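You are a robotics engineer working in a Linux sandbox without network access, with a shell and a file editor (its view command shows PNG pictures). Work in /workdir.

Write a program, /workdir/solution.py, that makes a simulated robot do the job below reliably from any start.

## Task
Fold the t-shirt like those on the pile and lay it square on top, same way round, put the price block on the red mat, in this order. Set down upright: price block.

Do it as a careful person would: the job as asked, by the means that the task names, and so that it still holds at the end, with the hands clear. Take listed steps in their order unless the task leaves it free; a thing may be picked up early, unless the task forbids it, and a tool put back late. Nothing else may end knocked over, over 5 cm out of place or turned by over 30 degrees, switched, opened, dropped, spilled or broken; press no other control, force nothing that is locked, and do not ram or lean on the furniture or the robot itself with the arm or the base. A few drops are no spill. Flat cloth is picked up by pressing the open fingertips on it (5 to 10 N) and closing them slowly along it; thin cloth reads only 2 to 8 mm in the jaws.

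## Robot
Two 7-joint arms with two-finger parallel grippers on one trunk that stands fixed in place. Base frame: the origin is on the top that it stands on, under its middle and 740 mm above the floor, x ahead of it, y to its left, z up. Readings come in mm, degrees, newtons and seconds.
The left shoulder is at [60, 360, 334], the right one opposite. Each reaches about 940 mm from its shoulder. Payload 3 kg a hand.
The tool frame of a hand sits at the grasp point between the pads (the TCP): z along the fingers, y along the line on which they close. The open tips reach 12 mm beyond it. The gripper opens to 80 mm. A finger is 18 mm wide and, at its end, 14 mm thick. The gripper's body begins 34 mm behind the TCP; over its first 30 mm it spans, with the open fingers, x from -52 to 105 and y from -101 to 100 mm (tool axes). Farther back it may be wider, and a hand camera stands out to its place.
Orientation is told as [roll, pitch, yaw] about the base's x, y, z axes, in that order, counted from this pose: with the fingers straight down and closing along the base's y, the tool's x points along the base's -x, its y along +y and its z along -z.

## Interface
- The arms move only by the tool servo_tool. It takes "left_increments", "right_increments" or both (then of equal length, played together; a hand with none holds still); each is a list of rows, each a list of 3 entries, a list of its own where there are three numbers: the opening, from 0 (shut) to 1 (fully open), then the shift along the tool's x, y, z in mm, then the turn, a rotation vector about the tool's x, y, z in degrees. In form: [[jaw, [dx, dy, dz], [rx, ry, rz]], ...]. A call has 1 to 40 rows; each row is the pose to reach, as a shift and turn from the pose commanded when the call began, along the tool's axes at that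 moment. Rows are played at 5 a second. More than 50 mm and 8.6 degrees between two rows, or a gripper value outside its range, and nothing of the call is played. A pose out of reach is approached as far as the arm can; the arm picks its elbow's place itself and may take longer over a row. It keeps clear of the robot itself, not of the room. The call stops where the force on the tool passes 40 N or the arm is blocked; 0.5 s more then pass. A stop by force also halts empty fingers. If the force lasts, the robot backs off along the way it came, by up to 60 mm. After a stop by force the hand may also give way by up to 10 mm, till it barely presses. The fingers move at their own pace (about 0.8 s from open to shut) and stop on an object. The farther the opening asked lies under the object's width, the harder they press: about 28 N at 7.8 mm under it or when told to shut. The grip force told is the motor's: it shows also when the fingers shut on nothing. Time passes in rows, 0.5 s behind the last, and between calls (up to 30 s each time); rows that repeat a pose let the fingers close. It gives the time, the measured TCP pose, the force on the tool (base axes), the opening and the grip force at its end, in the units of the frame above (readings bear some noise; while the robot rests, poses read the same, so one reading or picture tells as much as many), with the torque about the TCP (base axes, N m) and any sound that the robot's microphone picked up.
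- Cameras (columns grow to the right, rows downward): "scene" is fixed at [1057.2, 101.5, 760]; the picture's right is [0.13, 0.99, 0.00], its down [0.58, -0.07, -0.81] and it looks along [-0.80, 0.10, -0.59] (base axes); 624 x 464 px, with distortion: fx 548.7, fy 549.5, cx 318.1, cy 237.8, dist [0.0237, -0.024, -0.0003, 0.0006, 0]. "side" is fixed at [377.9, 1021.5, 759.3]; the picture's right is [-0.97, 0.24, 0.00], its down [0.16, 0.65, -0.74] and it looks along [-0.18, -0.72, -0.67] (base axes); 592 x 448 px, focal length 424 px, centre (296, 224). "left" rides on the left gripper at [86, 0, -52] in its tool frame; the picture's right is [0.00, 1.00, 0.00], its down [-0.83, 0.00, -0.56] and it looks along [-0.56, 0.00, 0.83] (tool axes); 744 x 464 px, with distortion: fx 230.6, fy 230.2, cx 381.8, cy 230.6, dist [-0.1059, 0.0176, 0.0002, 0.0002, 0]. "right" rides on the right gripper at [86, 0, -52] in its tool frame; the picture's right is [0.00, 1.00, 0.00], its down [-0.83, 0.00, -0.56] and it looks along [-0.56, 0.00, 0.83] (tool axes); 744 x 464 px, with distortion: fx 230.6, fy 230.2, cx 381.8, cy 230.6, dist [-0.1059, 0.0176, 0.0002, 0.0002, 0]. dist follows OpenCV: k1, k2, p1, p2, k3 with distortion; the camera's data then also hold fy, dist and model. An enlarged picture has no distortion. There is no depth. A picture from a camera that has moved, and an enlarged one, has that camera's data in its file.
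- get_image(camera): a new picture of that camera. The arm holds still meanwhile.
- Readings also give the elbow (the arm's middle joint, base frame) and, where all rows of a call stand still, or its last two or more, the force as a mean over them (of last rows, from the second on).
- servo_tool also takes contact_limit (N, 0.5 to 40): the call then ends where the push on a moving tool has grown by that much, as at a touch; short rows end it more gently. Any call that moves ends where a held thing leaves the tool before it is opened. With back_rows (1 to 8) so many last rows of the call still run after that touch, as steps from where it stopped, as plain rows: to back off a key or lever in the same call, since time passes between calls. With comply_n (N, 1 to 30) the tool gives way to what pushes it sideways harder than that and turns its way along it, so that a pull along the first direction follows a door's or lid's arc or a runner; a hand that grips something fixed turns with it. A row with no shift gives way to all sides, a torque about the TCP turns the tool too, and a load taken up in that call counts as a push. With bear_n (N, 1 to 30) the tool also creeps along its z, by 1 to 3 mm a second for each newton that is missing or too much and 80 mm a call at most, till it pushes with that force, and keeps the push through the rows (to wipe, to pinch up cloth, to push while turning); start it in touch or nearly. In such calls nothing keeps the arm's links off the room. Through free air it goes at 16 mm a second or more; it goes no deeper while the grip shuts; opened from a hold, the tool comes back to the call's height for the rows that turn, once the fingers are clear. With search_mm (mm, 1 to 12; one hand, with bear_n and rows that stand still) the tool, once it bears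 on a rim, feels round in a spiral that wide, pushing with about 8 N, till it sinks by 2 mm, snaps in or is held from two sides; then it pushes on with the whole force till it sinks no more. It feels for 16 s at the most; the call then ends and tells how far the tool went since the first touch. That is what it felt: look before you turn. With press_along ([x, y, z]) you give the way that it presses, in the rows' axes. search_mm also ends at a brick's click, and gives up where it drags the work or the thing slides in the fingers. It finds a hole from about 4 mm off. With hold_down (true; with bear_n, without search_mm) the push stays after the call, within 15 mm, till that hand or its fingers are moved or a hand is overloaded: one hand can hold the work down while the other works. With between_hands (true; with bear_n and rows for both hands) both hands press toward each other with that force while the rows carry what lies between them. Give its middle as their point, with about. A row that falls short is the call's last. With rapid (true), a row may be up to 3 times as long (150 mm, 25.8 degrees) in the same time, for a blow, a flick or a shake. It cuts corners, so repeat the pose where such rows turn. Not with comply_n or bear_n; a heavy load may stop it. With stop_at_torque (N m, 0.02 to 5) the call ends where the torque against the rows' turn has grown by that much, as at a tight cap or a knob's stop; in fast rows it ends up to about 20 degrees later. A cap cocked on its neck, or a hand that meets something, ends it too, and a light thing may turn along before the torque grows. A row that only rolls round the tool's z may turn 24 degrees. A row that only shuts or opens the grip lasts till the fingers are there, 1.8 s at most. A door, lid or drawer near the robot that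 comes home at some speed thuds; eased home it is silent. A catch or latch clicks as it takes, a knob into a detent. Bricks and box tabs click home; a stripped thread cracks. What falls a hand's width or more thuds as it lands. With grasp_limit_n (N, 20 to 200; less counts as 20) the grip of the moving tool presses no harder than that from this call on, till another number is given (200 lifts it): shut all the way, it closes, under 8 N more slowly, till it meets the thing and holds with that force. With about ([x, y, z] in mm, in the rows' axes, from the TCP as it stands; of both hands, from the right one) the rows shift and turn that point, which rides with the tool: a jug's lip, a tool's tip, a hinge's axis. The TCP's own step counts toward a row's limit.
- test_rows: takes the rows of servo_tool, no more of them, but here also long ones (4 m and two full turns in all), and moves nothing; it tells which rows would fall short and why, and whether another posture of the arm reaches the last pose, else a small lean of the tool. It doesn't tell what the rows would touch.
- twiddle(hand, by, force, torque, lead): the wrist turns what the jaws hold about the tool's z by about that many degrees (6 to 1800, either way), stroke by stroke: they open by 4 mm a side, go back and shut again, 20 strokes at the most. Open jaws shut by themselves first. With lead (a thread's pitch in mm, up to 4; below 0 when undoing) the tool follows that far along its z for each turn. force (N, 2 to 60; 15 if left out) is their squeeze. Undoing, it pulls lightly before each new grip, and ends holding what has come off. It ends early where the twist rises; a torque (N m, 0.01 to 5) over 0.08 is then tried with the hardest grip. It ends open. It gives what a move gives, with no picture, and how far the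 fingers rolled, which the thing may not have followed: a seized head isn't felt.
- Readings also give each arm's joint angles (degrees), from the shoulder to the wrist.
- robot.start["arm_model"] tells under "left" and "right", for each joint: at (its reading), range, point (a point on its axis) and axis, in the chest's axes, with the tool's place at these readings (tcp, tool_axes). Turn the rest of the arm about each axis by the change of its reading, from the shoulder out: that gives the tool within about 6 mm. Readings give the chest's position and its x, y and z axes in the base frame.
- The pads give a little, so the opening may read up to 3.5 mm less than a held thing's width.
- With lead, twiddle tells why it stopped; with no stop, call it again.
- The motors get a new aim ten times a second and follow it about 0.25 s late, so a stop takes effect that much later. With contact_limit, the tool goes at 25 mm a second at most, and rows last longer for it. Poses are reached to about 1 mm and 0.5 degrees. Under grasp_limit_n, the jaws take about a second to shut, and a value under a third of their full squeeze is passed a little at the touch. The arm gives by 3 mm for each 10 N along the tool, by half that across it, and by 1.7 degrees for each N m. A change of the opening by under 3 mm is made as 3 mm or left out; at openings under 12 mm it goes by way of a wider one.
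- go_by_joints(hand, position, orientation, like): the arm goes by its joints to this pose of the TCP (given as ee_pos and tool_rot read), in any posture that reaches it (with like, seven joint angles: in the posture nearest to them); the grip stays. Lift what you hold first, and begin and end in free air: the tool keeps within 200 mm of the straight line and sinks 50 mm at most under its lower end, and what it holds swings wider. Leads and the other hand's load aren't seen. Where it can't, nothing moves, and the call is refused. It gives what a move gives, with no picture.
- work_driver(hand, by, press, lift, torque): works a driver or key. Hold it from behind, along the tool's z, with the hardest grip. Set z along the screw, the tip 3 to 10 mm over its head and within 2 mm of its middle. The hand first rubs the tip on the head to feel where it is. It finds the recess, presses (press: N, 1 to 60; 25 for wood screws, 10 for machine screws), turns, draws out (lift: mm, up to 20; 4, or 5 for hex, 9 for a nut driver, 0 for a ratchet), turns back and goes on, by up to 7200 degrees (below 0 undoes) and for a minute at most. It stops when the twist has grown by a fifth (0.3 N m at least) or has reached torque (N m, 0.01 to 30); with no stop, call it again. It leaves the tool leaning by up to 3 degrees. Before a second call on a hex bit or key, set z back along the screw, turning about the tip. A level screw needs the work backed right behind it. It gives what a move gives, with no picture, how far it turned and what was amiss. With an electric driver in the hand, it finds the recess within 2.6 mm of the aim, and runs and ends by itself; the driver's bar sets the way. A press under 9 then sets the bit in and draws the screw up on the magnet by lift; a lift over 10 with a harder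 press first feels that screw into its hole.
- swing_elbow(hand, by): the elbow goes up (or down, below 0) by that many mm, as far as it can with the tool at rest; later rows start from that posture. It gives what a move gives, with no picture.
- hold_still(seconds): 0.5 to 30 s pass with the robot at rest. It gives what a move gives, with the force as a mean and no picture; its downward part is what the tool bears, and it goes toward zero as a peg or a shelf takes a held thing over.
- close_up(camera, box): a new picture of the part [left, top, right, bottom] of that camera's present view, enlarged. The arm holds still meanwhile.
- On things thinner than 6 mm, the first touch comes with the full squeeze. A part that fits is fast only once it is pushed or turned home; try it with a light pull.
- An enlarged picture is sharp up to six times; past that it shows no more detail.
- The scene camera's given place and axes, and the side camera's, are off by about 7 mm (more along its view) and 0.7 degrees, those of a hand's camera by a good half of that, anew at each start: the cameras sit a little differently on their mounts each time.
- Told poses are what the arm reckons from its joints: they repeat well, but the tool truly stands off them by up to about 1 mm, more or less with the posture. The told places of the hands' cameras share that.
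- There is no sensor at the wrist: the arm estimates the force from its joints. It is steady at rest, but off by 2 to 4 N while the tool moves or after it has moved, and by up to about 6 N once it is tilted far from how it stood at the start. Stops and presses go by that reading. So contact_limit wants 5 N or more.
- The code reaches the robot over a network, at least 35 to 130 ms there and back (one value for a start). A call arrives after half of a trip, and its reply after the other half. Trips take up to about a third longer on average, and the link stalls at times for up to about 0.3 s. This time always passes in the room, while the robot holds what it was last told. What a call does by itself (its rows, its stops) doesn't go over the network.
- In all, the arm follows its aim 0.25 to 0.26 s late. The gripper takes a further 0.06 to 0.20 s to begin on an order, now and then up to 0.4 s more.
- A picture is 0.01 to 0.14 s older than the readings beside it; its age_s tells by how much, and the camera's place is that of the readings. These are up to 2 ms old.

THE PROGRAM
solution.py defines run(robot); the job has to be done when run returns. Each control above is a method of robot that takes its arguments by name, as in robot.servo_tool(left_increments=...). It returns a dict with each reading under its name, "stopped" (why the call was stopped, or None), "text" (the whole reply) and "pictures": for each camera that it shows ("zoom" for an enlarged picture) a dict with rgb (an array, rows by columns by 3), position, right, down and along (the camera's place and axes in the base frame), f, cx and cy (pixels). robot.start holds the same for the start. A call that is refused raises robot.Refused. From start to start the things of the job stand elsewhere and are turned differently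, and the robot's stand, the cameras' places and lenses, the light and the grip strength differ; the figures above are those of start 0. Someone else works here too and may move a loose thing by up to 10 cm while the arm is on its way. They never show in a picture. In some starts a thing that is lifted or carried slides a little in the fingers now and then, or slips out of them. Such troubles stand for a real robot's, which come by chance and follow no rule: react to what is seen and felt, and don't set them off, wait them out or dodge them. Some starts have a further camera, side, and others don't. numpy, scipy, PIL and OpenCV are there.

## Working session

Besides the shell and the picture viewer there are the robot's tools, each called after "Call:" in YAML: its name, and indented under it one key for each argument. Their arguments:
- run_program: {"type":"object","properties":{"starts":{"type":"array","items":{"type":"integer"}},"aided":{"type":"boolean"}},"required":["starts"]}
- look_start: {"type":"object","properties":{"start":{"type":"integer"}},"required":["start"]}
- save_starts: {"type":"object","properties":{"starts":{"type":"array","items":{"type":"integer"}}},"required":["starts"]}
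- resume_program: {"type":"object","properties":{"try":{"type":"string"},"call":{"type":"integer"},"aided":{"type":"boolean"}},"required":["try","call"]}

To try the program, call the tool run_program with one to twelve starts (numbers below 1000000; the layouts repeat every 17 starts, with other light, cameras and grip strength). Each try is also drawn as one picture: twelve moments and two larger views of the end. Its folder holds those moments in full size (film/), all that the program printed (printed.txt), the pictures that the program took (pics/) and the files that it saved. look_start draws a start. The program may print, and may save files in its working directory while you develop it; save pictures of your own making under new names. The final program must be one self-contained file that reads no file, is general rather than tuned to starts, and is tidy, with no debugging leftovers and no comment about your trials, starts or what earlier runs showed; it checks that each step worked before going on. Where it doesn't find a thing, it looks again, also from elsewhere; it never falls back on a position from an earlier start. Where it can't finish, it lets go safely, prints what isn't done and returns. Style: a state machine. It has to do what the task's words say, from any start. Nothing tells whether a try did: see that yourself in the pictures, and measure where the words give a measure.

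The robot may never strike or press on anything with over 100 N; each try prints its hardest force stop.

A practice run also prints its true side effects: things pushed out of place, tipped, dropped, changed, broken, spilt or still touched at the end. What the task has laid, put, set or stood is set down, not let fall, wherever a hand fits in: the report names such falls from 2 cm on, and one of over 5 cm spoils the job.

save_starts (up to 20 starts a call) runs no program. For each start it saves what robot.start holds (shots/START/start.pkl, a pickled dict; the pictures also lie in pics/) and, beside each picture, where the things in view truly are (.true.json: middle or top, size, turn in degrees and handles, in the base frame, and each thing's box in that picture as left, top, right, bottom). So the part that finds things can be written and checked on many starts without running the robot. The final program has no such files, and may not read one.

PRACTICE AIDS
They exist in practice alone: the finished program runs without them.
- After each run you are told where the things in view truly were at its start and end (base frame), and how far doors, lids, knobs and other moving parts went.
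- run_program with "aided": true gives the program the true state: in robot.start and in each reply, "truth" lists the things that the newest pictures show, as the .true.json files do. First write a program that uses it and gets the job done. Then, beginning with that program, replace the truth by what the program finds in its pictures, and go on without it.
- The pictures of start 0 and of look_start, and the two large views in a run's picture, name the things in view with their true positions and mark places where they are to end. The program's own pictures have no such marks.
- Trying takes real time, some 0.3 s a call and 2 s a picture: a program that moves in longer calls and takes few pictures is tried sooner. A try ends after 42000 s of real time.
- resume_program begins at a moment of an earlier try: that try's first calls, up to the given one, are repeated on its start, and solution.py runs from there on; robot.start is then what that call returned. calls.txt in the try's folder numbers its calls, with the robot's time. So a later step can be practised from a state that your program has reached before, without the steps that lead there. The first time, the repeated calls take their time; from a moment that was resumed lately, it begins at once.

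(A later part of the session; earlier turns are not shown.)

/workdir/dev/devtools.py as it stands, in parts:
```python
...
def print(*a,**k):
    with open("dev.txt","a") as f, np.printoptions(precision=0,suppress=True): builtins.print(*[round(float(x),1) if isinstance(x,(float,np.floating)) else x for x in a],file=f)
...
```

```bash
cd /workdir && cat src/60_pile.py; cat dev/devtools.py; cat dev/e13.py; cat dev/story.sh; cat mk.sh
```

```text
    # ------------------------------------------------------------------------ states: onto the pile

    SLID_OUT, OVERHANG, BARE = 42.0, 44.0, 42.0

    def see_sun(self, place, z):
        suns = Overhead(self.look_down(self.within_view(place)), z, self.edge).red_patches()[0]
        sun = min(suns, key=lambda sun: np.linalg.norm(sun.centre - place), default=None)
        if sun is None or np.linalg.norm(sun.centre - place) > 80:
            raise Setback("the print does not show where it should")
        return sun.centre

    def clear_front(self):
        """Sets the price block aside if it stands where the hand has to reach under the pile's top shirt."""
        self.pile = self.see_slab(self.pile.centre, self.pile.base)
        block = self.see_block()

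        def in_the_way(xy, margin):
            along, across = self.pile.local(xy)
            return along < 390 and abs(across) < 80 + margin

        if not in_the_way(block.centre, 0):
            return self.slide_tray_out
        spots = [np.array([self.edge - 50, y]) for y in block.centre[1] + np.arange(-300, 301, 10) if y < TABLE_SIDES[1] - 90]
        spots = [spot for spot in spots if not in_the_way(spot, 20) and np.linalg.norm(spot - self.mat.centre) > 100]
        self.move_block(block, min(spots, key=lambda spot: np.linalg.norm(spot - block.centre)), 0.0)
        return self.clear_front

    def slide_tray_out(self):
        """Pushes the pile's top shirt forward from behind, so that a finger can get under its fold."""
        pile = self.pile
        tray = self.see_slab(pile.centre, pile.base)
        short = self.SLID_OUT - pile.local(tray.centre)[0]
        if short < 8:
            return self.fetch_tray
        options, costs = [], []
        for offset, swing, tilt, side in itertools.product((0, 25, 50, 70), (0, 12, 24), (0, -10, 10), (-1, 1)):
            axes = jaws_along_x(side, tilt, -swing, tray.angle)
            contact = tray.point(-Slab.LENGTH / 2 - 4, offset)
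            push = (tray.centre - contact) / (Slab.LENGTH / 2 + 4)

            def way(forward, z, **more):
                return Way(at(contact - 14 * tray.along + forward * push, tray.base + z) - FINGERTIP * axes[:, 2], axes, **more)
            options.append([way(-16, 68), way(-16, 9, step=20), way(short, 9, step=8), way(short - 8, 9), way(short - 8, 78)])
            costs.append(0.2 * (offset + swing + abs(tilt)))
        plan = self.body.plan({"left": options}, {"left": costs})
        self.body.begin(plan)
        self.body.move({"left": [Way(jaw=0, rows=3)]})
        self.body.move(plan.ways)
        return self.slide_tray_out

    def ferry(self, source, target, thickness, depth, height):
        """Carries the tray, held by its fold, between the pile and the table's front edge."""
        on_pile = source.base > 0
        options = []
        for side in (1, -1):
            ways = source.hook(side, 45 if on_pile else 15, depth, thickness, 15 if on_pile else 12)
            for slab, out, step in ((source, False, 12), (source, True, 22), (target, True, 22), (target, False, 22)):
                over = Slab([max(slab.centre[0], 295), slab.centre[1]], slab.angle / 2, 0) if out else slab
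                ways.append(over.way(side, 0, 4, thickness, depth, 0, height - over.base, step=step))
            options.append(ways + target.release(side, 25 if on_pile else 40, depth, thickness, 10 if on_pile else 16))
        plan = self.body.plan({"left": options})
        self.body.begin(plan)
        self.body.move(plan.part(0, 5))
        try:
            self.shut(["left"])
            if abs(self.body.gap("left") - thickness + 8) > 4:
                raise Missed("the fingers do not hold the tray alone")
        except Missed:
            self.body.move({"left": [Way(jaw=1.0, rows=4)] + plan.ways["left"][3::-1]})
            raise
        self.carry(plan.part(5, 6))
        self.carry(plan.part(6, 9))
        self.carry(plan.part(9, 11))
        self.body.move(plan.part(11))

    def fetch_tray(self):
        """Lays the pile's top shirt beside the folded one, where both hands reach it."""
        tray = self.see_slab(self.pile.centre, self.pile.base)
        if self.pile.local(tray.centre)[0] < self.SLID_OUT - 12:
            return self.slide_tray_out
        desk = Slab([self.edge + self.OVERHANG - Slab.LENGTH / 2, self.packet.centre[1] + 235], 0, 0)
        self.ferry(tray, desk, Slab.THICKNESS, 28, 150)
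        self.tray = desk
        return self.check_packet

    def load_tray(self):
        """Lifts the folded shirt by both ends of its fold and lays it on the tray, collar first."""
        packet = self.packet
        tray = self.tray = self.see_slab(self.tray.centre, 0)
        options, costs = {}, {}
        for hand, side in SIDE.items():
            across = packet.sides.mean() + 70 * side
            end = (self.edge + 2 - packet.point(0, across)[0]) / packet.along[0]
            gripped = packet.length / 2 - end
            hanging = max(packet.length, packet.sun_to_fold + 120) - gripped
            if gripped < 8:
                raise Setback("the fold does not overhang the front edge")
            grip, goal = packet.point(end, across), tray.point(Slab.LENGTH / 2 - self.BARE - gripped, 70 * side)
            options[hand], costs[hand] = [], []
            for first, tilt, second, last in itertools.product((0, 12), (15, 30, 45), (0, 15, 30), (35, 45)):
                def way(xy, z, tilt, yaw, swing, **more):
                    axes = jaws_along_x(side, tilt, -side * swing, yaw)
                    return Way(at(xy, z) - FINGERTIP * axes[:, 2], axes, **more)

                def taking(forward, z, tilt, **more):
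                    return way(grip + forward * packet.along, z, tilt, packet.angle, first, **more)

                def laying(forward, z, tilt, **more):
                    return way(goal + forward * tray.along, Slab.THICKNESS + z, tilt, tray.angle, second, **more)
                options[hand].append([
                    taking(43, 34, 62, jaw=1.0), taking(0, 8, 62, step=15), taking(-5, 50, 45, step=20),
                    taking(-50, 150, 20, step=25), taking(-110, hanging + 70, 5, step=25),
                    laying(-hanging - 25, hanging + 48, tilt, step=30), laying(-hanging - 19, hanging + 14, tilt, step=15),
                    laying(21 - hanging, hanging - 18, max(tilt, 20), step=15),
                    laying(-0.53 * hanging, 0.63 * hanging, max(tilt, 30), step=20), laying(-40, 60, last, step=20),
                    laying(0, 19, last, step=15), laying(0, 28, last, jaw=0.35, rows=3), laying(gripped + 22, 28, last, step=12),
                    laying(gripped + 30, 130, 30)])
                costs[hand].append(0.5 * first + 0.3 * (tilt + second + 45 - last))
        plan = self.body.plan(options, costs)
        self.body.begin(plan)
        self.body.move(plan.part(0, 2))
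        self.shut(HANDS)
        self.carry(plan.part(2, 6))
        self.carry(plan.part(6, 11))
        self.carry(plan.part(11))
        print("on tray", self.shirt_offset(tray))
        self.watch()
        return self.return_tray

    def shirt_offset(self, slab):
        """How far the folded shirt that lies on a pressed one is from being flush with its fold and its sides."""
        packet = self.packet
        sun = slab.local(self.see_sun(slab.centre, slab.base + Slab.THICKNESS + 20))
        return sun + [packet.sun_to_fold - Slab.LENGTH / 2, packet.sides.mean() - packet.sun[1]]

    def return_tray(self):
        """Takes the tray back to the pile, with the folded shirt on it."""
        target = Slab(self.pile.point(self.SLID_OUT - 10), self.pile.angle, self.pile.base)
        self.ferry(self.tray, target, Slab.THICKNESS, max(28 - 4 * self.repeats, 18), 160)
        self.tray = None
        return self.push_tray_home

    def push_tray_home(self):
        """Pushes the tray back till it is flush with the shirts under it."""
        pile, options, costs = self.pile, [], []
        for yaw, lean in itertools.product((0, 180), (30, 40, 20)):
            axes = tool(pile.angle + yaw, lean * np.cos(np.radians(yaw)))

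            def way(forward, z, **more):
                return Way(at(pile.point(Slab.LENGTH / 2 + forward), pile.base + z) - FINGERTIP * axes[:, 2], axes, **more)
            options.append([way(90, 80, jaw=1.0), way(90, 11), way(4, 11, step=8), way(35, 13), way(50, 100)])
            costs.append(0.4 * abs(lean - 30))
        plan = self.body.plan({"left": options}, {"left": costs})
        self.body.begin(plan)
        self.body.move(plan.ways)
        return self.square_shirt if self.holder is None else self.take_tip

    def square_shirt(self):
        """Draws the folded shirt by the middle of its fold till its edges lie over those of the pile."""
        pile, top = self.pile, 3 * Slab.THICKNESS
        offset = self.shirt_offset(pile)
        print("offset", offset)
        self.watch()
        if offset[0] > -5 and abs(offset[1]) < 10 or offset[0] > 10 or self.repeats > 2:
            if -20 < offset[0] < 32 and abs(offset[1]) < 20:
                self.undone.remove("lay it square on the pile")
            return self.put_block
        fold, goal = pile.point(Slab.LENGTH / 2 + offset[0] - 8, offset[1]), pile.point(Slab.LENGTH / 2 - 3)
        options, costs = [], []
        for side, swing, tilt in itertools.product((1, -1), (0, -10, 10, -20, 20, -30), (0, 8)):
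            axes = jaws_along_x(side, tilt, swing, pile.angle)

            def way(xy, z, **more):
                return Way(at(xy, top + z) - FINGERTIP * axes[:, 2], axes, **more)
            hover = way(fold, 8).position - 12 * axes[:, 2]
            options.append([Way(hover + 55 * UP, axes), Way(hover), way(goal, 10 + 0.1 * abs(swing), step=6), Way(jaw=0.3, rows=3),
                            way(goal, 80, step=20)])
            costs.append(0.8 * abs(swing) + 1.5 * tilt)
        plan = self.body.plan({"left": options}, {"left": costs})
        self.pinch(plan, 0.33, 7)
        self.carry(plan.part(2))
        return self.square_shirt

    # ------------------------------------------------------------------------ states: the price block

    def see_block(self):
        def finder(picture):
            return find_block(picture, self.edge)
        near = np.array([self.edge - 110, self.pile.centre[1] + 80]) if self.block_place is None else self.block_place
        block = self.search("price block", finder, self.search("price block", finder, near).centre, 290.0)
        self.block_place = block.centre
        return block

    def move_block(self, block, goal, level):
        """Carries the price block low over the table and sets it down on a surface at height `level`."""
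        grip, options, costs, widths = 17.0, [], [], []
        for offset, pitch, spin, bow in itertools.product((0, 90, 180, 270), (0, 20, -20), range(-90, 91, 30), (0, 50)):
            width = BLOCK_SIZE[0] if offset % 180 else BLOCK_SIZE[1]
            yaw, middle = block.angle + offset, (block.centre + goal) / 2 + [bow, 0]
            options.append([Way(at(block.centre, 140), tool(yaw, max(pitch, 0)), 1.0), Way(at(block.centre, 105), tool(yaw, pitch)),
                            Way(at(block.centre, 58), jaw=min((width + 32) / 80, 1.0)), Way(at(block.centre, grip)),
                            Way(at(block.centre, grip + 17), step=10), Way(at(middle, grip + 17), tool(yaw + spin / 2, pitch), step=25),
                            Way(at(goal, grip + 17), tool(yaw + spin, pitch), step=25), Way(at(goal, grip + level - 3)),
                            Way(at(goal, 140))])
            costs.append(0.2 * (width + abs(pitch) + abs(wrap(block.angle + spin, 90))) + 0.05 * (abs(spin) + bow))
            widths.append(width)
        self.body.room.pile, self.body.room.pile_top = self.pile, 3 * Slab.THICKNESS + (38 if level else 0)
        try:
            plan = self.body.plan({"left": options}, {"left": costs})
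            self.body.begin(plan)
        finally:
            self.body.room.pile = None
        width = widths[plan.option["left"]]
        again = find_block(self.picture("left"), self.edge)
        print("block", block.centre, block.angle, block.length, block.width, "again", again and (again.centre, again.angle))
        if self.repeats < 2 and (again is None or np.linalg.norm(again.centre - block.centre) > 11):
            raise Missed("the price block is no longer where it was seen")
        self.body.move(plan.part(1, 3))
        self.body.move(plan.part(3, 4), contact_limit=8)
        self.shut(["left"])
        if abs(self.body.gap("left") - width) > 6:
            raise Missed("the price block sits askew in the fingers")
        self.block_place = goal
        self.carry(plan.part(4, 7), contact_limit=9)
        self.body.move(plan.part(7, 8), may_stop=True, contact_limit=7)
        self.body.move({"left": [Way(jaw=min((width + 18) / 80, 1.0), rows=4), Way(at(goal, 140), step=25)]})

    def put_block(self):
        block = self.see_block()
        if np.abs(self.mat.local(block.centre)).max() < 10:
            self.undone.remove("put the price block on the red mat")
            return None
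        self.move_block(block, self.mat.centre, MAT_SIZE[2])
        return self.put_block

    # ------------------------------------------------------------------------ the machine

    MOST_REPEATS, MOST_RESTARTS, MOST_TRIES = 5, 6, 30

    def after(self, state, setback):
        """The state that follows a setback, once the hands are empty and clear."""
        print("SETBACK", state.__name__, setback)
        self.watch()
        self.let_go()
        cloth = (self.lift_heap, self.start_over, self.take_tip, self.spread_hem, self.lay_flat, self.measure_shirt,
                 self.fold_left_side, self.fold_right_side, self.fold_in_half, self.check_packet)
        if state == self.load_tray:
            return self.check_packet if self.tries[state] % 3 else self.start_over
        risky = cloth + (self.fetch_tray, self.return_tray)
        if self.repeats < self.MOST_REPEATS and (isinstance(setback, Missed) or state not in risky):
            return state
        if state in cloth and self.tries[self.start_over] < self.MOST_RESTARTS:
            return self.start_over
        return None

    def run(self):
        state = self.survey
        while state is not None and self.tries[state] < self.MOST_TRIES:
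            print("STATE", state.__name__, "call", self.body.robot.n)
            self.tries[state] += 1
            try:
                following = state()
            except Setback as setback:
                following = self.after(state, setback)
            state, self.repeats = following, self.repeats + 1 if following == state else 0
        print("UNDONE", self.undone)

    def watch(self):
        pass

    def peek(self):
        pass
import time, pickle, builtins, sys
def print(*a,**k):
    with open("dev.txt","a") as f, np.printoptions(precision=0,suppress=True): builtins.print(*[round(float(x),1) if isinstance(x,(float,np.floating)) else x for x in a],file=f)
class Logged:
    def __init__(self, robot):
        self._r = robot; self.start = robot.start; self.Refused = robot.Refused; self.n=0; self.t=robot.start["clock"]
    def __getattr__(self, name):
        def call(**kw):
            t=time.time()
            r = getattr(self._r, name)(**kw)
            self.n+=1
            with open("log.pkl", "ab") as f: pickle.dump((name, kw, {k: v for k, v in r.items() if k != "pictures"}), f)
            if "clock" in r and name not in ("get_image","close_up"):
                hs=[h for h in HANDS if h+"_increments" in kw or kw.get("hand")==h]
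                print("  #%d %s t=%.0f (+%.1f, real %.0f)"%(self.n,name[:5],r["clock"],r["clock"]-self.t,time.time()-t), *["%s %s %s F%s gap %s/%s"%(h[0].upper(),np.round(r[h+"_ee_pos"]).astype(int).tolist(),np.round(r[h+"_tool_rot"]).astype(int).tolist(),np.round(r[h+"_contact_force"]).astype(int).tolist(),r[h+"_finger_gap"],r[h+"_grip_force"]) for h in hs], "STOP "+r["stopped"][:110] if r["stopped"] else "")
            self.t=r.get("clock",self.t)
            return r
        return call
def tshirt(b):
    ts=[t for t in b.reading.get("truth",[]) if t["name"]=="yellow t-shirt"]
    if ts: b.known=ts[0]; print("  truth",*[np.array(ts[0][k]).astype(int).tolist() for k in ("own_corners","neck","top_z")],ts[0]["lies_open"])
    return getattr(b,"known",None)
def explain(b,name,p):
    room=b.room; out=[]; name=sys._getframe(2).f_code.co_name
    for hand,q in p.postures.items():
        arm=room.arms[hand]; centres,radii=arm.spheres(q),arm.radii
        moving,wrist,foot=arm.link>=2,arm.link>=5,arm.link<=1
        c,r=centres[:,moving],radii[moving]; fixed=room.TRUNK
        own=np.linalg.norm(centres[:,wrist,None]-centres[:,None,foot],axis=3)
        d=dict(trunk=(np.linalg.norm(c[:,:,None]-fixed[:,:3],axis=3)-r[:,None]-fixed[:,3]),back=(c[:,:,0]-r)-room.back_wall,side=(c[:,:,1]-r)-room.side_walls[0],
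          table=3*(np.hypot(np.maximum(c[:,:-1,0]-room.front_edge,0),np.maximum(c[:,:-1,2],0))-r[:-1]),joint=3*np.minimum(q-arm.low,arm.high-q),own=own-radii[wrist,None]-radii[foot],jerk=36-2*np.abs(np.diff(q,axis=0,prepend=q[:1]))+35)
        tcp=arm.pose(q)[0]
        for k,v in d.items():
            if v.min()<15:
                i=np.unravel_index(v.argmin(),v.shape); out.append("%s.%s%s=%d@%s"%(hand[0],k,i[1]+1 if k in("joint","jerk") else "",v.min(),tcp[i[0]].astype(int).tolist()))
    if len(p.postures)==2:
        v=room.between(p.postures)
        if v.min()<25: out.append("between=%d@%s"%(v.min(),room.arms["left"].pose(p.postures["left"])[0][v.argmin()].astype(int).tolist()))
    if name!="look_down" or p.clearance<15: print("PLAN",name,round(p.clearance),{h[0]:int(o) for h,o in p.option.items()},*out)
class Dev(Job):
    def watch(self):
        for c in ("scene","side"):
            try: self.body.call("get_image",camera=c)
            except self.body.robot.Refused: pass
        tshirt(self.body)
        if self.tray: self.slabs()
    def slabs(self): print("  T",*["%s y%s t%s|"%(np.round(x["centre"]).astype(int).tolist(),x.get("yaw"),x.get("tilt")) for x in self.body.reading.get("truth",[]) if x["name"].startswith("folded")])
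    def see_slab(self,*a):
        s=super().see_slab(*a); print("slab",s.centre,s.angle); self.slabs(); return s
    def named(self,p):
        t=tshirt(self.body)
        if not t: return ""
        d=np.linalg.norm(np.array(t["own_corners"])[:,:len(p)]-p,axis=1); return "%s(%d)"%(("hem0","hem1","sleeve2","sleeve3")[d.argmin()],d.min())
    def lift(self,hand,s,tip,*a): print("LIFT",hand,tip,self.named(tip),a[-1]); return super().lift(hand,s,tip,*a)
    def choose_tip(self,tips,axis):
        t=super().choose_tip(tips,axis); print("TIPS holder",self.named(self.body.position(self.holder)),[p.astype(int).tolist() for p in tips],"took",t,self.named(t)); return t
    def see_shirt(self,*a):
        s=super().see_shirt(*a); tshirt(self.body); return s
def drive(job,state,most=40):
    n=0
    try:
        while state and n<most:
            print("STATE",state.__name__,"call",job.body.robot.n); job.tries[state]+=1; state=state(); n+=1
    except Setback as e: print("SETBACK",e); job.watch()
    except Exception:
        import traceback; print(traceback.format_exc())
def run(robot):
    job=Dev(Logged(robot)); job.MOST_RESTARTS=2; job.MOST_TRIES=9; job.MOST_REPEATS=3
    try: job.run()
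    except Exception:
        import traceback; print(traceback.format_exc())
    print("END"); job.watch()
#!/bin/sh
# story.sh RUN [starts]: the condensed log
r=$1; shift
for d in $(if [ $# -gt 0 ]; then for s in "$@"; do echo runs/${r}_start$s; done; else ls -d runs/${r}_*; fi); do echo "== $d"
grep -v '^  #\|^  T\|^PLAN\|^  truth\|^slab\|^edge\|^END' $d/dev.txt | python3 -c "
import sys,re
out=[]
for l in sys.stdin:
    l=l.strip().replace('array','').replace('([','[').replace('])',']').replace('. ',' ').replace('.]',']').replace('.,',',')
    if l.startswith('STATE'): w=l.split(); l=w[1]+'@'+w[3]
    elif l.startswith('TIPS'): l='T:'+l.split()[2]+'>'+l.split()[-1]
    elif l.startswith('FORCED'): l='F:'+l.split()[-1]
    elif l.startswith('LIFT'): l='L:'+l.split()[1][0]+l.split()[-2]
    elif l.startswith('hem'): l='hem:'+'/'.join(x[0] for x in l.split()[-4:-2])
    elif l.startswith('strip'): l='strip'
    elif l.startswith('block') or l.startswith('[') or l[0].isdigit(): continue
    elif l.startswith('SETBACK'): l='\n  !! '+l[8:110]+'\n '
    out.append(re.sub(' +',' ',l))
print(' ',' '.join(out))"
done
#!/bin/sh
# usage: mk.sh dev/file.py  -> builds solution.py from the library and an experiment
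cd /workdir; cat src/[0-8]*.py dev/devtools.py "$@" > solution.py; python3 -m py_compile solution.py; rm -rf __pycache__
```

```bash
cd /workdir && ./dev/story.sh 035 42 48 35 40 | cut -c1-900; for s in 42 48; do echo == $s; grep -n -B8 -A3 "SETBACK lay_flat" runs/035_start$s/dev.txt | cut -c1-260 | head -50; done
```

```text
== runs/035_start42
  survey@0 lift_heap@22 L:rsleeve3(31) take_tip@31 T:sleeve3(18)>sleeve2(6) F:hem1(9) T:sleeve3(18)>sleeve2(18) F:hem1(4) spread_hem@45 lay_flat@49 hem:F/T spread_hem@61 lay_flat@65 hem:T/F 
 !! lay_flat stopped in row 5 (left hand): the force on the tool passed its limit at 60 N (the readings ar
  start_over@77 L:rsleeve3(68) take_tip@88 T:sleeve3(41)>sleeve2(62) take_tip@97 T:sleeve3(42)>sleeve2(59) take_tip@107 T:sleeve3(42)>sleeve2(61) take_tip@117 T:sleeve3(42)>sleeve2(60) take_tip@127 T:sleeve3(42)>sleeve2(64) UNDONE ['fold the t-shirt', 'lay it square on the pile', 'put the price block on the red mat']
== runs/035_start48
  survey@0 lift_heap@20 L:rsleeve3(33) take_tip@29 T:sleeve3(16)>sleeve2(11) T:sleeve3(19)>sleeve2(12) spread_hem@43 lay_flat@47 hem:T/F 
 !! lay_flat stopped in row 5 (left hand): the force on the tool passed its limit at 50 N (the readings ar
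  start_over@59 L:rsleeve3(44) take_tip@70 T:sleeve3(13)>sleeve2(13) spread_hem@78 lay_flat@82 hem:T/F 
 !! lay_flat stopped in row 5 (right hand): the force on the tool passed its limit at 59 N (the readings a
  UNDONE ['fold the t-shirt', 'lay it square on the pile', 'put the price block on the red mat']
== runs/035_start35
  survey@0 lift_heap@20 L:rsleeve3(37) take_tip@29 T:sleeve3(25)>sleeve2(20) T:sleeve3(25)>sleeve2(3) spread_hem@43 lay_flat@47 hem:T/F measure_shirt@59 flat [70 -1] 0.4 297.0 309.0 390.5 fold_left_side@63 fold_right_side@71 fold_in_half@81 strip REFUSED it found no way there; nothing moved right [ -0 -27 0 142 0 65 0] [ 5 58 23 87 17 90 -66] REFUSED it found no way there; nothing moved right [ -0 -27 0 142 0 65 0] [ 5 58 23 87 17 90 -66] check_packet@96 packet [343 7] 1.0 231.5 180.2 [-85 83] full 90.5 sun [ 5 -1] F 111.0 clear_front@100 slide_tray_out@106 slide_tray_out@111 fetch_tray@114 check_packet@122 packet [343 6] 1.0 231.6 180.2 [-85 84] full 90.5 sun [ 5 -0] F 110.7 load_tray@124 REFUSED it found no way there; nothing moved right [ -0 -27 0 142 0 65 0] [ 9 60 22 80 8 99 -63] REFUSED it found no way there; nothing moved right [ -0 -27 0 142 0 65 0] [ 9 60 22 80 8 99 -63] on tray
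 !! square_shirt the fingers shut on nothing
  square_shirt@162 offset [-68 -2] square_shirt@176 offset [-67 -2] 
 !! square_shirt the fingers shut on nothing
  square_shirt@189 offset [-68 -2] put_block@194 
 !! put_block stopped in row 1 (left hand): the force on the tool changed by as much as was asked; the com
  put_block@206 
 !! put_block stopped in row 10 (left hand): the force on the tool changed by as much as was asked; the co
  put_block@221 put_block@234 UNDONE ['lay it square on the pile']
== runs/035_start40
  survey@0 lift_heap@20 L:rsleeve3(34) take_tip@29 T:sleeve3(20)>sleeve2(11) T:sleeve3(21)>sleeve2(25) spread_hem@43 lay_flat@47 hem:T/F measure_shirt@59 flat [92 3] -2.5 291.0 298.0 365.4 lay_flat@63 hem:T/F measure_shirt@73 flat [90 -2] -0.3 287.0 293.0 372.1 
 !! measure_shirt the shirt does not lie flat
  start_over@79 L:rsleeve3(24) take_tip@88 T:sleeve3(16)>hem1(5) T:sleeve3(17)>hem1(6) spread_hem@102 lay_flat@106 hem:F/T spread_hem@117 lay_flat@121 hem:T/F measure_shirt@133 flat [89 -2] 2.3 301.0 308.0 379.8 lay_flat@137 hem:T/F measure_shirt@147 flat [87 5] 5.8 294.0 316.0 377.6 
 !! measure_shirt the shirt does not lie flat
  UNDONE ['fold the t-shirt', 'lay it square on the pile', 'put the price block on the red mat']
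== 42
82-  #68 servo t=137 (+1.2, real 1) L [342, 0, 399] [0, 34, 0] F[-1, -2, -2] gap 79.9/0.0 
83-  truth [[254, -170, 2], [233, 134, 6], [391, 200, 3], [402, -128, 23]] [365, -12, 6] 54 0.5
84-hem [array([234., 126.]), array([ 256., -174.])] True False 72792.0 1524.0
85-PLAN lay_flat 14 {'l': 1, 'r': 3} r.joint4=13@[143, -133, 28]
86-  #70 go_by t=143 (+6.0, real 3) L [257, 105, 64] [0, 0, -86] F[2, -2, -3] gap 79.9/0.0 
87-  #71 go_by t=146 (+2.8, real 2) R [276, -146, 67] [0, 12, 94] F[-1, -1, 1] gap 48.3/0.1 
88-  #72 servo t=147 (+1.4, real 5) L [257, 106, 22] [0, 0, -86] F[1, 1, 0] gap 32.0/0.0 R [276, -146, 23] [0, 12, 94] F[-1, -1, 2] gap 32.3/0.0 
89-  #73 servo t=149 (+2.0, real 18) L [259, 105, 15] [0, 0, -86] F[2, 1, 0] gap 32.0/0.1 R [276, -148, 17] [0, 12, 94] F[-1, -1, 1] gap 32.3/0.1 STOP stopped in row 5 (left hand): the force on the tool passed its limit at 60 N (the readings are from after the
90:SETBACK lay_flat stopped in row 5 (left hand): the force on the tool passed its limit at 60 N (the readings are from after the stop); the commanded pose is now the measured one
91-  truth [[255, -171, 3], [233, 130, 10], [391, 200, 3], [402, -128, 23]] [365, -12, 6] 54 0.5
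92-  #76 servo t=152 (+2.7, real 21) L [259, 105, 16] [0, 0, -86] F[2, 0, -2] gap 55.8/0.0 R [276, -148, 17] [0, 12, 94] F[-1, -1, 1] gap 56.4/0.2 
93-  #77 servo t=154 (+1.6, real 9) L [258, 106, 149] [0, 0, -86] F[2, 0, -3] gap 56.1/0.0 R [274, -138, 150] [0, 12, 94] F[-1, 0, -1] gap 56.4/0.0 
== 48
57-  #50 servo t=100 (+1.5, real 1) L [342, 0, 399] [0, 34, 0] F[0, 0, 0] gap 79.6/0.1 
58-  truth [[275, -179, 9], [210, 116, 2], [358, 234, 6], [360, -129, 36]] [414, 9, 2] 74 0.5
59-hem [array([204., 113.]), array([ 252., -169.])] True False 66964.0 None
60-PLAN lay_flat 5 {'l': 0, 'r': 1} l.joint4=7@[99, 135, 44] r.joint4=5@[269, -143, 65]
61-  #52 go_by t=106 (+6.4, real 4) L [229, 95, 65] [0, 0, -80] F[2, -1, 0] gap 79.6/0.2 
62-  #53 go_by t=109 (+2.3, real 9) R [269, -144, 66] [0, 0, 100] F[1, 0, 0] gap 48.4/0.0 
63-  #54 servo t=110 (+1.5, real 20) L [229, 95, 22] [0, 0, -80] F[1, 0, -1] gap 32.0/0.0 R [270, -144, 22] [0, 0, 100] F[0, 0, 0] gap 32.4/0.1 
64-  #55 servo t=112 (+2.1, real 32) L [230, 94, 15] [0, 0, -80] F[2, -2, 4] gap 32.0/0.1 R [271, -144, 15] [-1, 0, 100] F[0, 0, 2] gap 32.4/0.0 STOP stopped in row 5 (left hand): the force on the tool passed its limit at 50 N (the readings are from after the 
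65:SETBACK lay_flat stopped in row 5 (left hand): the force on the tool passed its limit at 50 N (the readings are from after the stop); the commanded pose is now the measured one
66-  truth [[274, -179, 8], [210, 119, 1], [358, 233, 6], [363, -131, 30]] [414, 9, 2] 55 0.5
67-  #58 servo t=114 (+2.1, real 29) L [230, 94, 15] [0, 0, -80] F[1, -1, 3] gap 55.8/0.0 R [271, -144, 15] [-1, 0, 100] F[-1, -1, 3] gap 56.2/0.0 
68-  #59 servo t=117 (+2.2, real 19) L [230, 95, 150] [0, 0, -80] F[2, -2, 0] gap 55.8/0.0 R [269, -144, 150] [-1, 0, 100] F[-1, 0, -1] gap 56.6/0.0 
--
103-  #85 servo t=172 (+1.5, real 1) L [342, 0, 399] [0, 34, 0] F[2, 0, 1] gap 79.6/0.1 
104-  truth [[237, -200, 3], [188, 81, 2], [356, 206, 10], [375, -124, 52]] [427, -5, 2] 80 0.5
105-hem [array([184.,  81.]), array([ 228., -199.])] True False 73488.0 None
106-PLAN lay_flat 5 {'l': 0, 'r': 3} l.joint4=7@[99, 134, 44] r.joint4=5@[245, -168, 66]
107-  #87 go_by t=179 (+6.5, real 3) L [210, 63, 65] [0, 0, -81] F[2, -1, -1] gap 79.6/0.1 
108-  #88 go_by t=182 (+2.5, real 2) R [245, -169, 67] [0, 12, 99] F[-1, 0, 0] gap 48.0/0.1 
109-  #89 servo t=183 (+1.2, real 5) L [208, 63, 22] [0, 0, -81] F[1, -1, 1] gap 32.0/0.0 R [246, -169, 23] [0, 12, 99] F[-2, 0, 0] gap 32.0/0.1 
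110-  #90 servo t=185 (+2.3, real 24) L [209, 63, 15] [0, 0, -81] F[1, -1, 1] gap 32.0/0.1 R [247, -171, 16] [0, 12, 99] F[-1, 0, 2] gap 32.0/0.1 STOP stopped in row 5 (right hand): the force on the tool passed its limit at 59 N (the readings are from after th
111:SETBACK lay_flat stopped in row 5 (right hand): the force on the tool passed its limit at 59 N (the readings are from after the stop); the commanded pose is now the measured one
112-  truth [[245, -206, 2], [187, 81, 1], [356, 206, 10], [374, -127, 45]] [427, -5, 2] 78 0.5
113-  #93 servo t=187 (+1.9, real 18) L [209, 63, 15] [0, 0, -81] F[1, -1, 0] gap 55.8/0.0 R [247, -171, 16] [0, 12, 99] F[-1, 0, 0] gap 56.2/0.1 
114-  #94 servo t=189 (+1.8, real 17) L [208, 63, 150] [0, 0, -81] F[1, 0, -1] gap 56.2/0.0 R [245, -160, 150] [0, 12, 99] F[-1, 0, -1] gap 56.2/0.1 
```

```bash
cd /workdir && cat > dev/bears.py <<'EOF'
import pickle,glob,sys,numpy as np
def load(p):
    out=[]
    with open(p,'rb') as f:
        while True:
            try: out.append(pickle.load(f))
            except EOFError: return out
for d in sorted(sum([glob.glob('/workdir/runs/%s_*'%r) for r in sys.argv[1:]],[])):
    try: L=load(d+'/log.pkl')
    except Exception as e: continue
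    prev=None
    for i,(n,kw,r) in enumerate(L):
        if n=='servo_tool' and 'bear_n' in kw and 'bear_n' not in L[i-1][1] and 'left_increments' in kw and 'right_increments' in kw:
            p=L[i-1][2]; nx=L[i+1][2]
            print(d[-11:],i,*['%s %s z%.1f>%.1f>%.1f dxy%s F%s q4 %.0f|'%(h[0],np.round(p[h+'_ee_pos'][:2]).astype(int).tolist(),p[h+'_ee_pos'][2],r[h+'_ee_pos'][2],nx[h+'_ee_pos'][2],np.round(np.subtract(r[h+'_ee_pos'],p[h+'_ee_pos'])[:2]).astype(int).tolist(),np.round(r[h+'_contact_force']).astype(int).tolist(),r[h+'_joint angles'][3]) for h in ('left','right')],'t%.1f'%(r['clock']-p['clock']),'STOP' if r['stopped'] else '')
            if r['stopped']: T=r['text']
print(T[:1500])
EOF
python3 dev/bears.py 035 | cut -c1-220
```

```text
035_start34 54 l [228, 108] z21.9>14.5>15.8 dxy[0, 0] F[-1, 2, 5] q4 169| r [248, -120] z22.0>16.3>15.9 dxy[0, 0] F[0, -1, 3] q4 168| t1.7 
035_start34 67 l [374, 206] z21.6>17.0>17.0 dxy[-2, 0] F[2, 0, 8] q4 149| r [104, 134] z22.3>17.4>16.7 dxy[-2, 1] F[1, -1, 4] q4 132| t1.7 
035_start34 77 l [107, -142] z21.8>17.3>17.5 dxy[-1, 0] F[3, 2, 7] q4 130| r [390, -200] z21.9>16.5>15.7 dxy[0, 0] F[1, -1, 2] q4 151| t1.7 
035_start35 54 l [205, 87] z21.4>14.5>15.0 dxy[0, 0] F[-1, 4, 8] q4 168| r [239, -132] z24.3>16.6>17.0 dxy[0, -1] F[0, 0, 4] q4 166| t1.6 
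035_start35 67 l [389, 179] z22.7>18.7>18.6 dxy[-1, -1] F[1, 3, 6] q4 150| r [104, 141] z22.2>16.0>16.4 dxy[-2, 1] F[1, -2, 7] q4 130| t1.6 
035_start35 77 l [106, -143] z22.0>16.5>16.4 dxy[-2, -1] F[2, 3, 7] q4 130| r [387, -204] z21.3>15.7>15.7 dxy[-1, 0] F[1, -1, 4] q4 152| t1.5 
035_start36 54 l [227, 119] z22.3>16.6>15.5 dxy[0, 0] F[-1, 1, 2] q4 170| r [257, -121] z22.4>15.1>15.0 dxy[0, 0] F[0, -2, 3] q4 168| t1.6 
035_start36 67 l [390, 176] z21.5>16.2>16.2 dxy[-1, 0] F[-1, 1, 7] q4 149| r [106, 133] z21.7>17.2>16.6 dxy[-2, -1] F[1, -2, 3] q4 132| t1.5 
035_start36 77 l [105, -144] z22.8>16.9>17.0 dxy[-2, 0] F[0, 0, 7] q4 130| r [390, -200] z21.3>16.1>15.8 dxy[-2, -1] F[0, -3, 2] q4 151| t1.6 
035_start37 54 l [238, 109] z21.9>17.4>15.1 dxy[0, 0] F[2, -1, 2] q4 168| r [251, -139] z23.1>17.9>15.2 dxy[0, 0] F[-1, -1, 1] q4 170| t1.6 
035_start37 70 l [88, 116] z24.8>16.5>16.9 dxy[-2, 2] F[2, 2, 9] q4 171| r [101, -121] z24.7>15.8>16.4 dxy[0, -2] F[-1, -1, 16] q4 171| t1.5 
035_start37 84 l [392, 179] z22.9>18.1>17.8 dxy[-1, 0] F[2, 2, 5] q4 149| r [107, 137] z22.1>16.3>16.3 dxy[-3, 0] F[2, -1, 7] q4 131| t1.5 
035_start37 97 l [103, -132] z22.1>17.2>17.1 dxy[-3, 0] F[1, 3, 5] q4 132| r [388, -176] z22.4>18.1>17.8 dxy[0, 0] F[0, 0, 3] q4 150| t1.6 
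035_start38 54 l [218, 73] z21.5>14.4>15.1 dxy[0, 0] F[-1, 1, 11] q4 165| r [280, -162] z24.2>16.0>16.0 dxy[1, -2] F[-4, -1, 13] q4 163| t1.6 
035_start38 67 l [373, 183] z22.2>18.5>18.5 dxy[-1, 0] F[1, 1, 6] q4 148| r [101, 140] z22.0>16.7>17.2 dxy[-3, 0] F[1, -1, 8] q4 130| t1.6 
035_start38 77 l [108, -144] z21.4>16.7>16.8 dxy[-2, -1] F[1, 2, 8] q4 130| r [377, -213] z22.1>16.6>16.6 dxy[-2, -1] F[0, -3, 9] q4 148| t1.6 
035_start40 54 l [229, 107] z22.3>17.5>15.2 dxy[0, 0] F[0, 0, 3] q4 169| r [252, -124] z21.7>17.3>16.0 dxy[0, 0] F[1, 1, 3] q4 169| t1.6 
035_start40 68 l [107, 120] z23.9>18.7>16.5 dxy[-1, 1] F[2, 0, 1] q4 170| r [115, -121] z24.3>22.2>21.6 dxy[0, 0] F[1, 3, 6] q4 171| t1.6 
035_start40 113 l [258, 115] z24.9>18.9>16.3 dxy[-1, 1] F[1, 0, 2] q4 159| r [411, -204] z22.5>18.7>16.2 dxy[0, 0] F[2, 2, 3] q4 155| t1.6 
035_start40 128 l [264, 166] z23.1>17.8>16.5 dxy[0, 1] F[1, 0, 1] q4 164| r [249, -88] z21.9>15.6>15.1 dxy[1, 0] F[0, 0, 2] q4 164| t1.6 
035_start40 142 l [126, 121] z23.7>19.7>18.7 dxy[-1, 1] F[2, 1, 4] q4 170| r [117, -130] z25.4>20.4>18.4 dxy[-1, -2] F[0, 1, 2] q4 169| t1.6 
035_start41 54 l [250, 94] z25.1>17.1>16.7 dxy[-1, 2] F[-1, 0, 3] q4 157| r [457, -178] z23.9>18.3>17.9 dxy[0, 1] F[-1, -1, 6] q4 145| t1.6 
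035_start41 69 l [252, 104] z22.4>17.5>14.9 dxy[0, 0] F[0, 2, 0] q4 166| r [276, -147] z22.0>15.8>15.6 dxy[0, 0] F[-1, -2, 3] q4 169| t1.6 
035_start41 82 l [438, 159] z22.7>18.0>17.1 dxy[0, 1] F[0, 0, 3] q4 144| r [141, 134] z22.2>15.9>16.2 dxy[-2, 0] F[0, -2, 8] q4 133| t1.6 
035_start41 91 l [142, -151] z21.7>15.7>16.1 dxy[-1, 0] F[0, -1, 6] q4 130| r [441, -192] z22.6>15.4>15.5 dxy[0, 0] F[-2, -2, 5] q4 146| t1.7 
035_start42 56 l [223, 94] z25.2>16.2>18.0 dxy[-1, 1] F[2, -1, 4] q4 160| r [439, -150] z23.8>21.3>22.1 dxy[0, 0] F[-2, 0, 6] q4 146| t1.6 Traceback (most recent call last):
  File "/workdir/dev/bears.py", line 15, in <module>
    print(d[-11:],i,*['%s %s z%.1f>%.1f>%.1f dxy%s F%s q4 %.0f|'%(h[0],np.round(p[h+'_ee_pos'][:2]).astype(int).tolist(),p[h+'_ee_pos'][2],r[h+'_ee_pos'][2],nx[h+'_ee_pos'][2],np.round(np.subtract(r[h+'_ee_pos'],p[h+'_ee_pos'])[:2]).astype(int).tolist(),np.round(r[h+'_contact_force']).astype(int).tolist(),r[h+'_joint angles'][3]) for h in ('left','right')],'t%.1f'%(r['clock']-p['clock']),'STOP' if r['stopped'] else '')
                                                                                                                                                             ~~^^^^^^^^^^^^^
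KeyError: 'left_ee_pos'
```

```bash
cd /workdir && python3 - <<'EOF'
import pickle,glob,sys,numpy as np
def load(p):
    out=[]
    with open(p,'rb') as f:
        while True:
            try: out.append(pickle.load(f))
            except EOFError: return out
n=0;ns=0
for d in sorted(glob.glob('/workdir/runs/0[23]*')):
    try: L=load(d+'/log.pkl')
    except Exception as e: continue
    for i,(nm,kw,r) in enumerate(L):
        if nm=='servo_tool' and 'bear_n' in kw and i and 'bear_n' not in L[i-1][1]:
            n+=1
            if r['stopped']:
                ns+=1; p=L[i-1][2]
                print(d[-11:],i,[h[0] for h in ('left','right') if h+'_increments' in kw],r['stopped'][:90],*['%s z%.1f>%.1f q%s'%(h[0],p[h+'_ee_pos'][2],r[h+'_ee_pos'][2],np.round(r[h+'_joint angles']).astype(int).tolist()) for h in ('left','right')])
                T=r['text'];K=kw
print(n,ns);print(T[:1200]); print(K)
EOF
```

```text
/032_start7 170 ['l', 'r'] stopped in row 5 (right hand): the force on the tool passed its limit at 47 N (the reading l z27.4>22.3 q[24, 12, 22, 168, 22, 12, -73] r z21.0>14.7 q[62, 17, -2, 168, -4, -6, -19]
035_start42 72 ['l', 'r'] stopped in row 5 (left hand): the force on the tool passed its limit at 60 N (the readings l z22.1>15.0 q[52, 18, 0, 166, -4, -4, -31] r z23.4>17.0 q[60, 16, -16, 164, -29, 10, -21]
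035_start48 54 ['l', 'r'] stopped in row 5 (left hand): the force on the tool passed its limit at 50 N (the readings l z22.2>15.0 q[57, 18, 0, 167, -3, -5, -21] r z21.5>15.2 q[50, 17, -6, 169, -9, -7, -46]
035_start48 89 ['l', 'r'] stopped in row 5 (right hand): the force on the tool passed its limit at 59 N (the reading l z22.0>14.9 q[64, 18, -1, 164, 0, -2, -18] r z23.4>16.1 q[62, 14, -20, 168, -46, 7, -12]
154 4
clock: 185.0
left_ee_pos: [208.7, 62.9, 14.9]
left_tool_rot: [0.2, -0.1, -81.3]
left_contact_force: [1.4, -1.3, 1.2]
left_mean force: [0.74, -1.34, 2.14]
left_ft_torque: [0.1, 0.16, -0.03]
left_finger_gap: 32.0
left_grip_force: 0.1
left_joint angles: [64.2, 18.1, -0.6, 164.2, 0.2, -2.4, -17.8]
left_elbow: [137.8, 201.0, 608.9]
right_ee_pos: [246.6, -170.7, 16.1]
right_tool_rot: [-0.1, 12.0, 99.0]
right_contact_force: [-1.2, 0.2, 2.1]
right_mean force: [-1.25, -0.1, 4.01]
right_ft_torque: [-0.17, -0.07, -0.04]
right_finger_gap: 32.0
right_grip_force: 0.1
right_joint angles: [61.9, 14.4, -20.5, 167.8, -45.5, 7.3, -11.7]
right_elbow: [158.1, -238.1, 620.8]
left joints allow a turn about the tool's z of: [250.0, -190.0]
right joints allow a turn about the tool's z of: [210.0, -210.0]
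chest position: [0.0, -0.1, 334.0]
chest axes: [[1.0, 0.0, 0.0001], [0.0, 1.0, 0.0], [-0.0001, 0.0, 1.0]]
stops so far: 2, the hardest at 59 N
stopped in row 5 (right hand): the force on the tool passed its limit at 59 N (the readings are from after the stop); the commanded pose is now the measured one
{'left_increments': [[0.4, [0.0, 0.0, 0.0], [0.0, 0.0, 0.0]], [0.4, [0.0, 0.0, 0.0], [0.0, 0.0, 0.0]], [0.4, [0.0, 0.0, 0.0], [0.0, 0.0, 0.0]], [0.4, [0.0, 0.0, 0.0], [0.0, 0.0, 0.0]], [0.4, [0.0, 0.0, 0.0], [0.0, 0.0, 0.0]]], 'right_increments': [[0.4, [0.0, 0.0, 0.0], [0.0, 0.0, 0.0]], [0.4, [0.0, 0.0, 0.0], [0.0, 0.0, 0.0]], [0.4, [0.0, 0.0, 0.0], [0.0, 0.0, 0.0]], [0.4, [0.0, 0.0, 0.0], [0.0, 0.0, 0.0]], [0.4, [0.0, 0.0, 0.0], [0.0, 0.0, 0.0]]], 'bear_n': 7.0}
```

```bash
cd /workdir && grep -n -A62 "STATE load_tray" runs/035_start35/dev.txt | cut -c1-230; grep "on tray\|^offset" runs/035_*/dev.txt runs/032_*/dev.txt | cut -c6-
```

```text
156:STATE load_tray call 124
157-  #125 go_by t=284 (+1.7, real 1) L [459, 242, 399] [0, 34, 0] F[0, 0, 0] gap 80.0/0.0 
158-slab [369. 242.] -0.1
159-  T [369, 244, 10] y89.0 t0|
160-PLAN load_tray 21 {'l': 31, 'r': 3} between=21@[387, 79, 161]
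161-  #127 go_by t=289 (+5.8, real 3) L [486, 80, 39] [-63, -6, -78] F[1, 2, 1] gap 80.0/0.1 
162-REFUSED it found no way there; nothing moved right [ -0. -27.   0. 142.   0.  65.   0.] [  9.  60.  22.  80.   8.  99. -63.]
163-  #128 go_by t=292 (+3.1, real 2) L [459, 360, 360] [0, 0, 0] F[2, 1, -2] gap 80.0/0.0 
164-  #129 go_by t=295 (+3.0, real 2) L [486, 80, 38] [-63, -6, -78] F[1, 2, 1] gap 80.0/0.0 
165-REFUSED it found no way there; nothing moved right [ -0. -27.   0. 142.   0.  65.   0.] [  9.  60.  22.  80.   8.  99. -63.]
166-  #130 servo t=300 (+4.2, real 3) R [488, -61, 40] [62, 0, 91] F[0, -1, 0] gap 40.0/0.1 
167-  #131 servo t=301 (+1.6, real 1) L [444, 81, 14] [-62, -6, -78] F[1, 1, 1] gap 80.0/0.1 R [445, -62, 14] [62, 0, 91] F[1, 0, 1] gap 80.0/0.0 
168-  #132 servo t=303 (+1.9, real 29) L [444, 81, 14] [-63, -6, -78] F[0, 1, 2] gap 6.2/43.7 R [444, -62, 14] [62, 0, 91] F[0, 0, 4] gap 7.0/44.0 
169-  #133 servo t=309 (+5.7, real 125) L [187, 313, 284] [-45, 0, -90] F[1, -2, 0] gap 6.1/44.0 R [182, 170, 285] [16, -14, 86] F[1, 1, 0] gap 6.6/43.8 
170-  #134 servo t=314 (+5.0, real 144) L [420, 312, 48] [-45, 0, -90] F[0, -1, 1] gap 6.1/43.7 R [417, 169, 49] [46, -11, 80] F[0, -1, 0] gap 6.5/44.6 
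171-  #135 servo t=317 (+3.0, real 50) L [472, 313, 161] [-30, 0, -90] F[0, 0, -1] gap 28.1/0.0 R [471, 168, 162] [31, -13, 82] F[0, 1, -1] gap 27.5/0.0 
172-  #136 go_by t=320 (+3.0, real 2) R [459, -359, 360] [0, 0, 0] F[1, 0, 0] gap 27.5/0.0 
173-  #137 go_by t=323 (+3.0, real 2) L [411, 242, 399] [0, 34, 0] F[1, 2, 0] gap 28.1/0.0 
174-  #138 servo t=324 (+1.5, real 1) L [411, 242, 399] [0, 34, 0] F[1, 2, 0] gap 80.0/0.1 
175-on tray [-39.   1.]
176-  truth [[267, 221, 27], [263, 274, 28], [276, 274, 29], [285, 236, 27]] [238, 232, 15] 62 0.3
177-  T [366, 245, 10] y89.0 t0|
178-STATE return_tray call 141
179-PLAN ferry 35 {'l': 0}
180-  #142 go_by t=328 (+3.3, real 2) L [519, 241, 124] [-75, 0, -90] F[2, 0, 0] gap 80.0/0.0 
181-  #143 servo t=331 (+3.1, real 16) L [454, 242, 53] [-78, 0, -90] F[1, 0, -3] gap 80.0/0.1 
182-  #144 servo t=332 (+1.8, real 34) L [455, 242, 52] [-78, 0, -90] F[1, 0, -2] gap 13.3/43.4 
183-  #145 servo t=335 (+2.5, real 46) L [460, 242, 170] [-86, 0, -90] F[0, 0, -2] gap 13.0/43.7 
184-  #146 servo t=340 (+4.6, real 81) L [316, 566, 169] [-86, 0, -86] F[1, -1, -2] gap 13.0/43.9 
185-  #147 servo t=342 (+2.2, real 32) L [306, 565, 108] [-75, 0, -86] F[2, 0, 1] gap 12.8/44.1 
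186-  #148 servo t=347 (+5.5, real 98) L [367, 570, 179] [-50, 0, -86] F[0, 1, -1] gap 79.9/0.1 
187-STATE push_tray_home call 148
188-PLAN push_tray_home 35 {'l': 3}
189-  #149 go_by t=350 (+2.6, real 2) L [395, 571, 132] [0, -30, -176] F[-1, 0, -1] gap 79.9/0.0 
190-  #150 servo t=354 (+3.9, real 48) L [357, 568, 152] [0, -30, -176] F[0, 2, -1] gap 79.9/0.3 
191-STATE square_shirt call 150
192-  #151 go_by t=357 (+3.6, real 26) L [234, 556, 399] [0, 34, 0] F[1, 1, -1] gap 79.9/0.0 
193-offset [-68.  -2.]
194-  truth [[80, 518, 67], [68, 584, 65], [72, 579, 68], [90, 541, 65]] [64, 539, 35] 101 0.2
195-PLAN square_shirt 34 {'l': 22}
196-  #155 go_by t=360 (+2.8, real 2) L [224, 568, 147] [0, 30, 94] F[0, 2, 2] gap 79.9/0.0 
197-  #156 servo t=362 (+1.5, real 27) L [224, 568, 92] [0, 30, 94] F[-1, 2, 2] gap 26.3/0.2 
198-  #157 servo t=363 (+1.5, real 55) L [225, 566, 88] [0, 30, 94] F[-1, 2, 2] gap 26.3/0.1 
199-  #158 servo t=366 (+2.8, real 111) L [225, 563, 82] [0, 30, 94] F[-1, 4, 4] gap 0.0/33.8 
200-SETBACK square_shirt the fingers shut on nothing
201-  truth [[80, 518, 67], [68, 584, 66], [72, 579, 69], [90, 541, 65]] [64, 539, 36] 101 0.2
202-  #161 servo t=368 (+2.3, real 97) L [224, 563, 83] [0, 30, 94] F[0, 3, 1] gap 23.9/0.1 
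203-  #162 servo t=370 (+1.4, real 44) L [223, 586, 149] [0, 30, 94] F[-2, 2, -1] gap 24.0/0.0 
204-STATE square_shirt call 162
205-  #163 go_by t=372 (+2.1, real 2) L [235, 556, 399] [0, 34, 0] F[1, 2, -1] gap 24.0/0.0 
206-  #164 servo t=373 (+1.6, real 1) L [234, 556, 399] [0, 34, 0] F[0, 2, -2] gap 80.0/0.1 
207-offset [-68.  -2.]
208-  truth [[80, 518, 67], [68, 584, 65], [72, 579, 68], [90, 541, 65]] [64, 539, 35] 101 0.2
209-PLAN square_shirt 33 {'l': 22}
210-  #168 go_by t=376 (+2.4, real 2) L [224, 568, 147] [0, 30, 94] F[0, 2, 1] gap 80.0/0.0 
211-  #169 servo t=377 (+0.9, real 12) L [224, 569, 92] [0, 30, 94] F[-1, 1, 2] gap 25.9/0.0 
212-  #170 servo t=378 (+1.6, real 47) L [224, 566, 87] [0, 30, 94] F[-1, 2, 1] gap 25.9/0.1 
213-  #171 servo t=384 (+6.1, real 222) L [224, 563, 81] [0, 30, 94] F[-1, 3, 8] gap 1.2/0.5 
214-  #172 servo t=385 (+1.0, real 37) L [224, 563, 82] [0, 30, 94] F[-2, 4, 6] gap 1.2/0.3 
215-  #173 servo t=386 (+0.9, real 32) L [224, 563, 82] [0, 30, 94] F[-2, 4, 6] gap 1.2/0.4 
216-  #174 servo t=387 (+1.0, real 41) L [224, 563, 82] [0, 30, 94] F[-2, 4, 6] gap 1.2/0.6 
217-  #175 servo t=388 (+0.7, real 26) L [224, 562, 87] [0, 30, 94] F[0, 2, -1] gap 1.1/0.0 
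218-  #176 servo t=393 (+5.0, real 89) L [297, 570, 151] [0, 30, 94] F[-1, 2, 0] gap 24.0/0.0 
035_start34/dev.txt:on tray [-34.   2.]
035_start34/dev.txt:offset [-44.   1.]
035_start34/dev.txt:offset [ 8. -2.]
035_start35/dev.txt:on tray [-39.   1.]
035_start35/dev.txt:offset [-68.  -2.]
035_start35/dev.txt:offset [-68.  -2.]
035_start35/dev.txt:offset [-67.  -2.]
035_start35/dev.txt:offset [-68.  -2.]
035_start38/dev.txt:on tray [-40.  -3.]
035_start38/dev.txt:offset [-43.  -6.]
035_start38/dev.txt:offset [ 5. -7.]
035_start41/dev.txt:on tray [-41.   5.]
035_start41/dev.txt:offset [-43.   3.]
035_start41/dev.txt:offset [13.  2.]
035_start47/dev.txt:on tray [-44.   1.]
035_start47/dev.txt:offset [-57.   1.]
035_start47/dev.txt:offset [11.  9.]
035_start50/dev.txt:on tray [-44.  -3.]
035_start50/dev.txt:offset [-59.  -8.]
035_start50/dev.txt:offset [18. -3.]
032_start0/dev.txt:on tray [-36.   6.]
032_start0/dev.txt:offset [-48.   7.]
032_start0/dev.txt:offset [17.  2.]
032_start11/dev.txt:on tray [-45.  -0.]
032_start11/dev.txt:offset [-46.  -1.]
032_start11/dev.txt:offset [10. -1.]
032_start12/dev.txt:on tray [-40.   2.]
032_start12/dev.txt:offset [-40.  -0.]
032_start12/dev.txt:offset [11.  0.]
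032_start4/dev.txt:on tray [-38.   0.]
032_start4/dev.txt:offset [-38.  -3.]
032_start4/dev.txt:offset [9. 3.]
032_start5/dev.txt:on tray [-39.   5.]
032_start5/dev.txt:offset [-35.   3.]
032_start5/dev.txt:offset [13.  1.]
```

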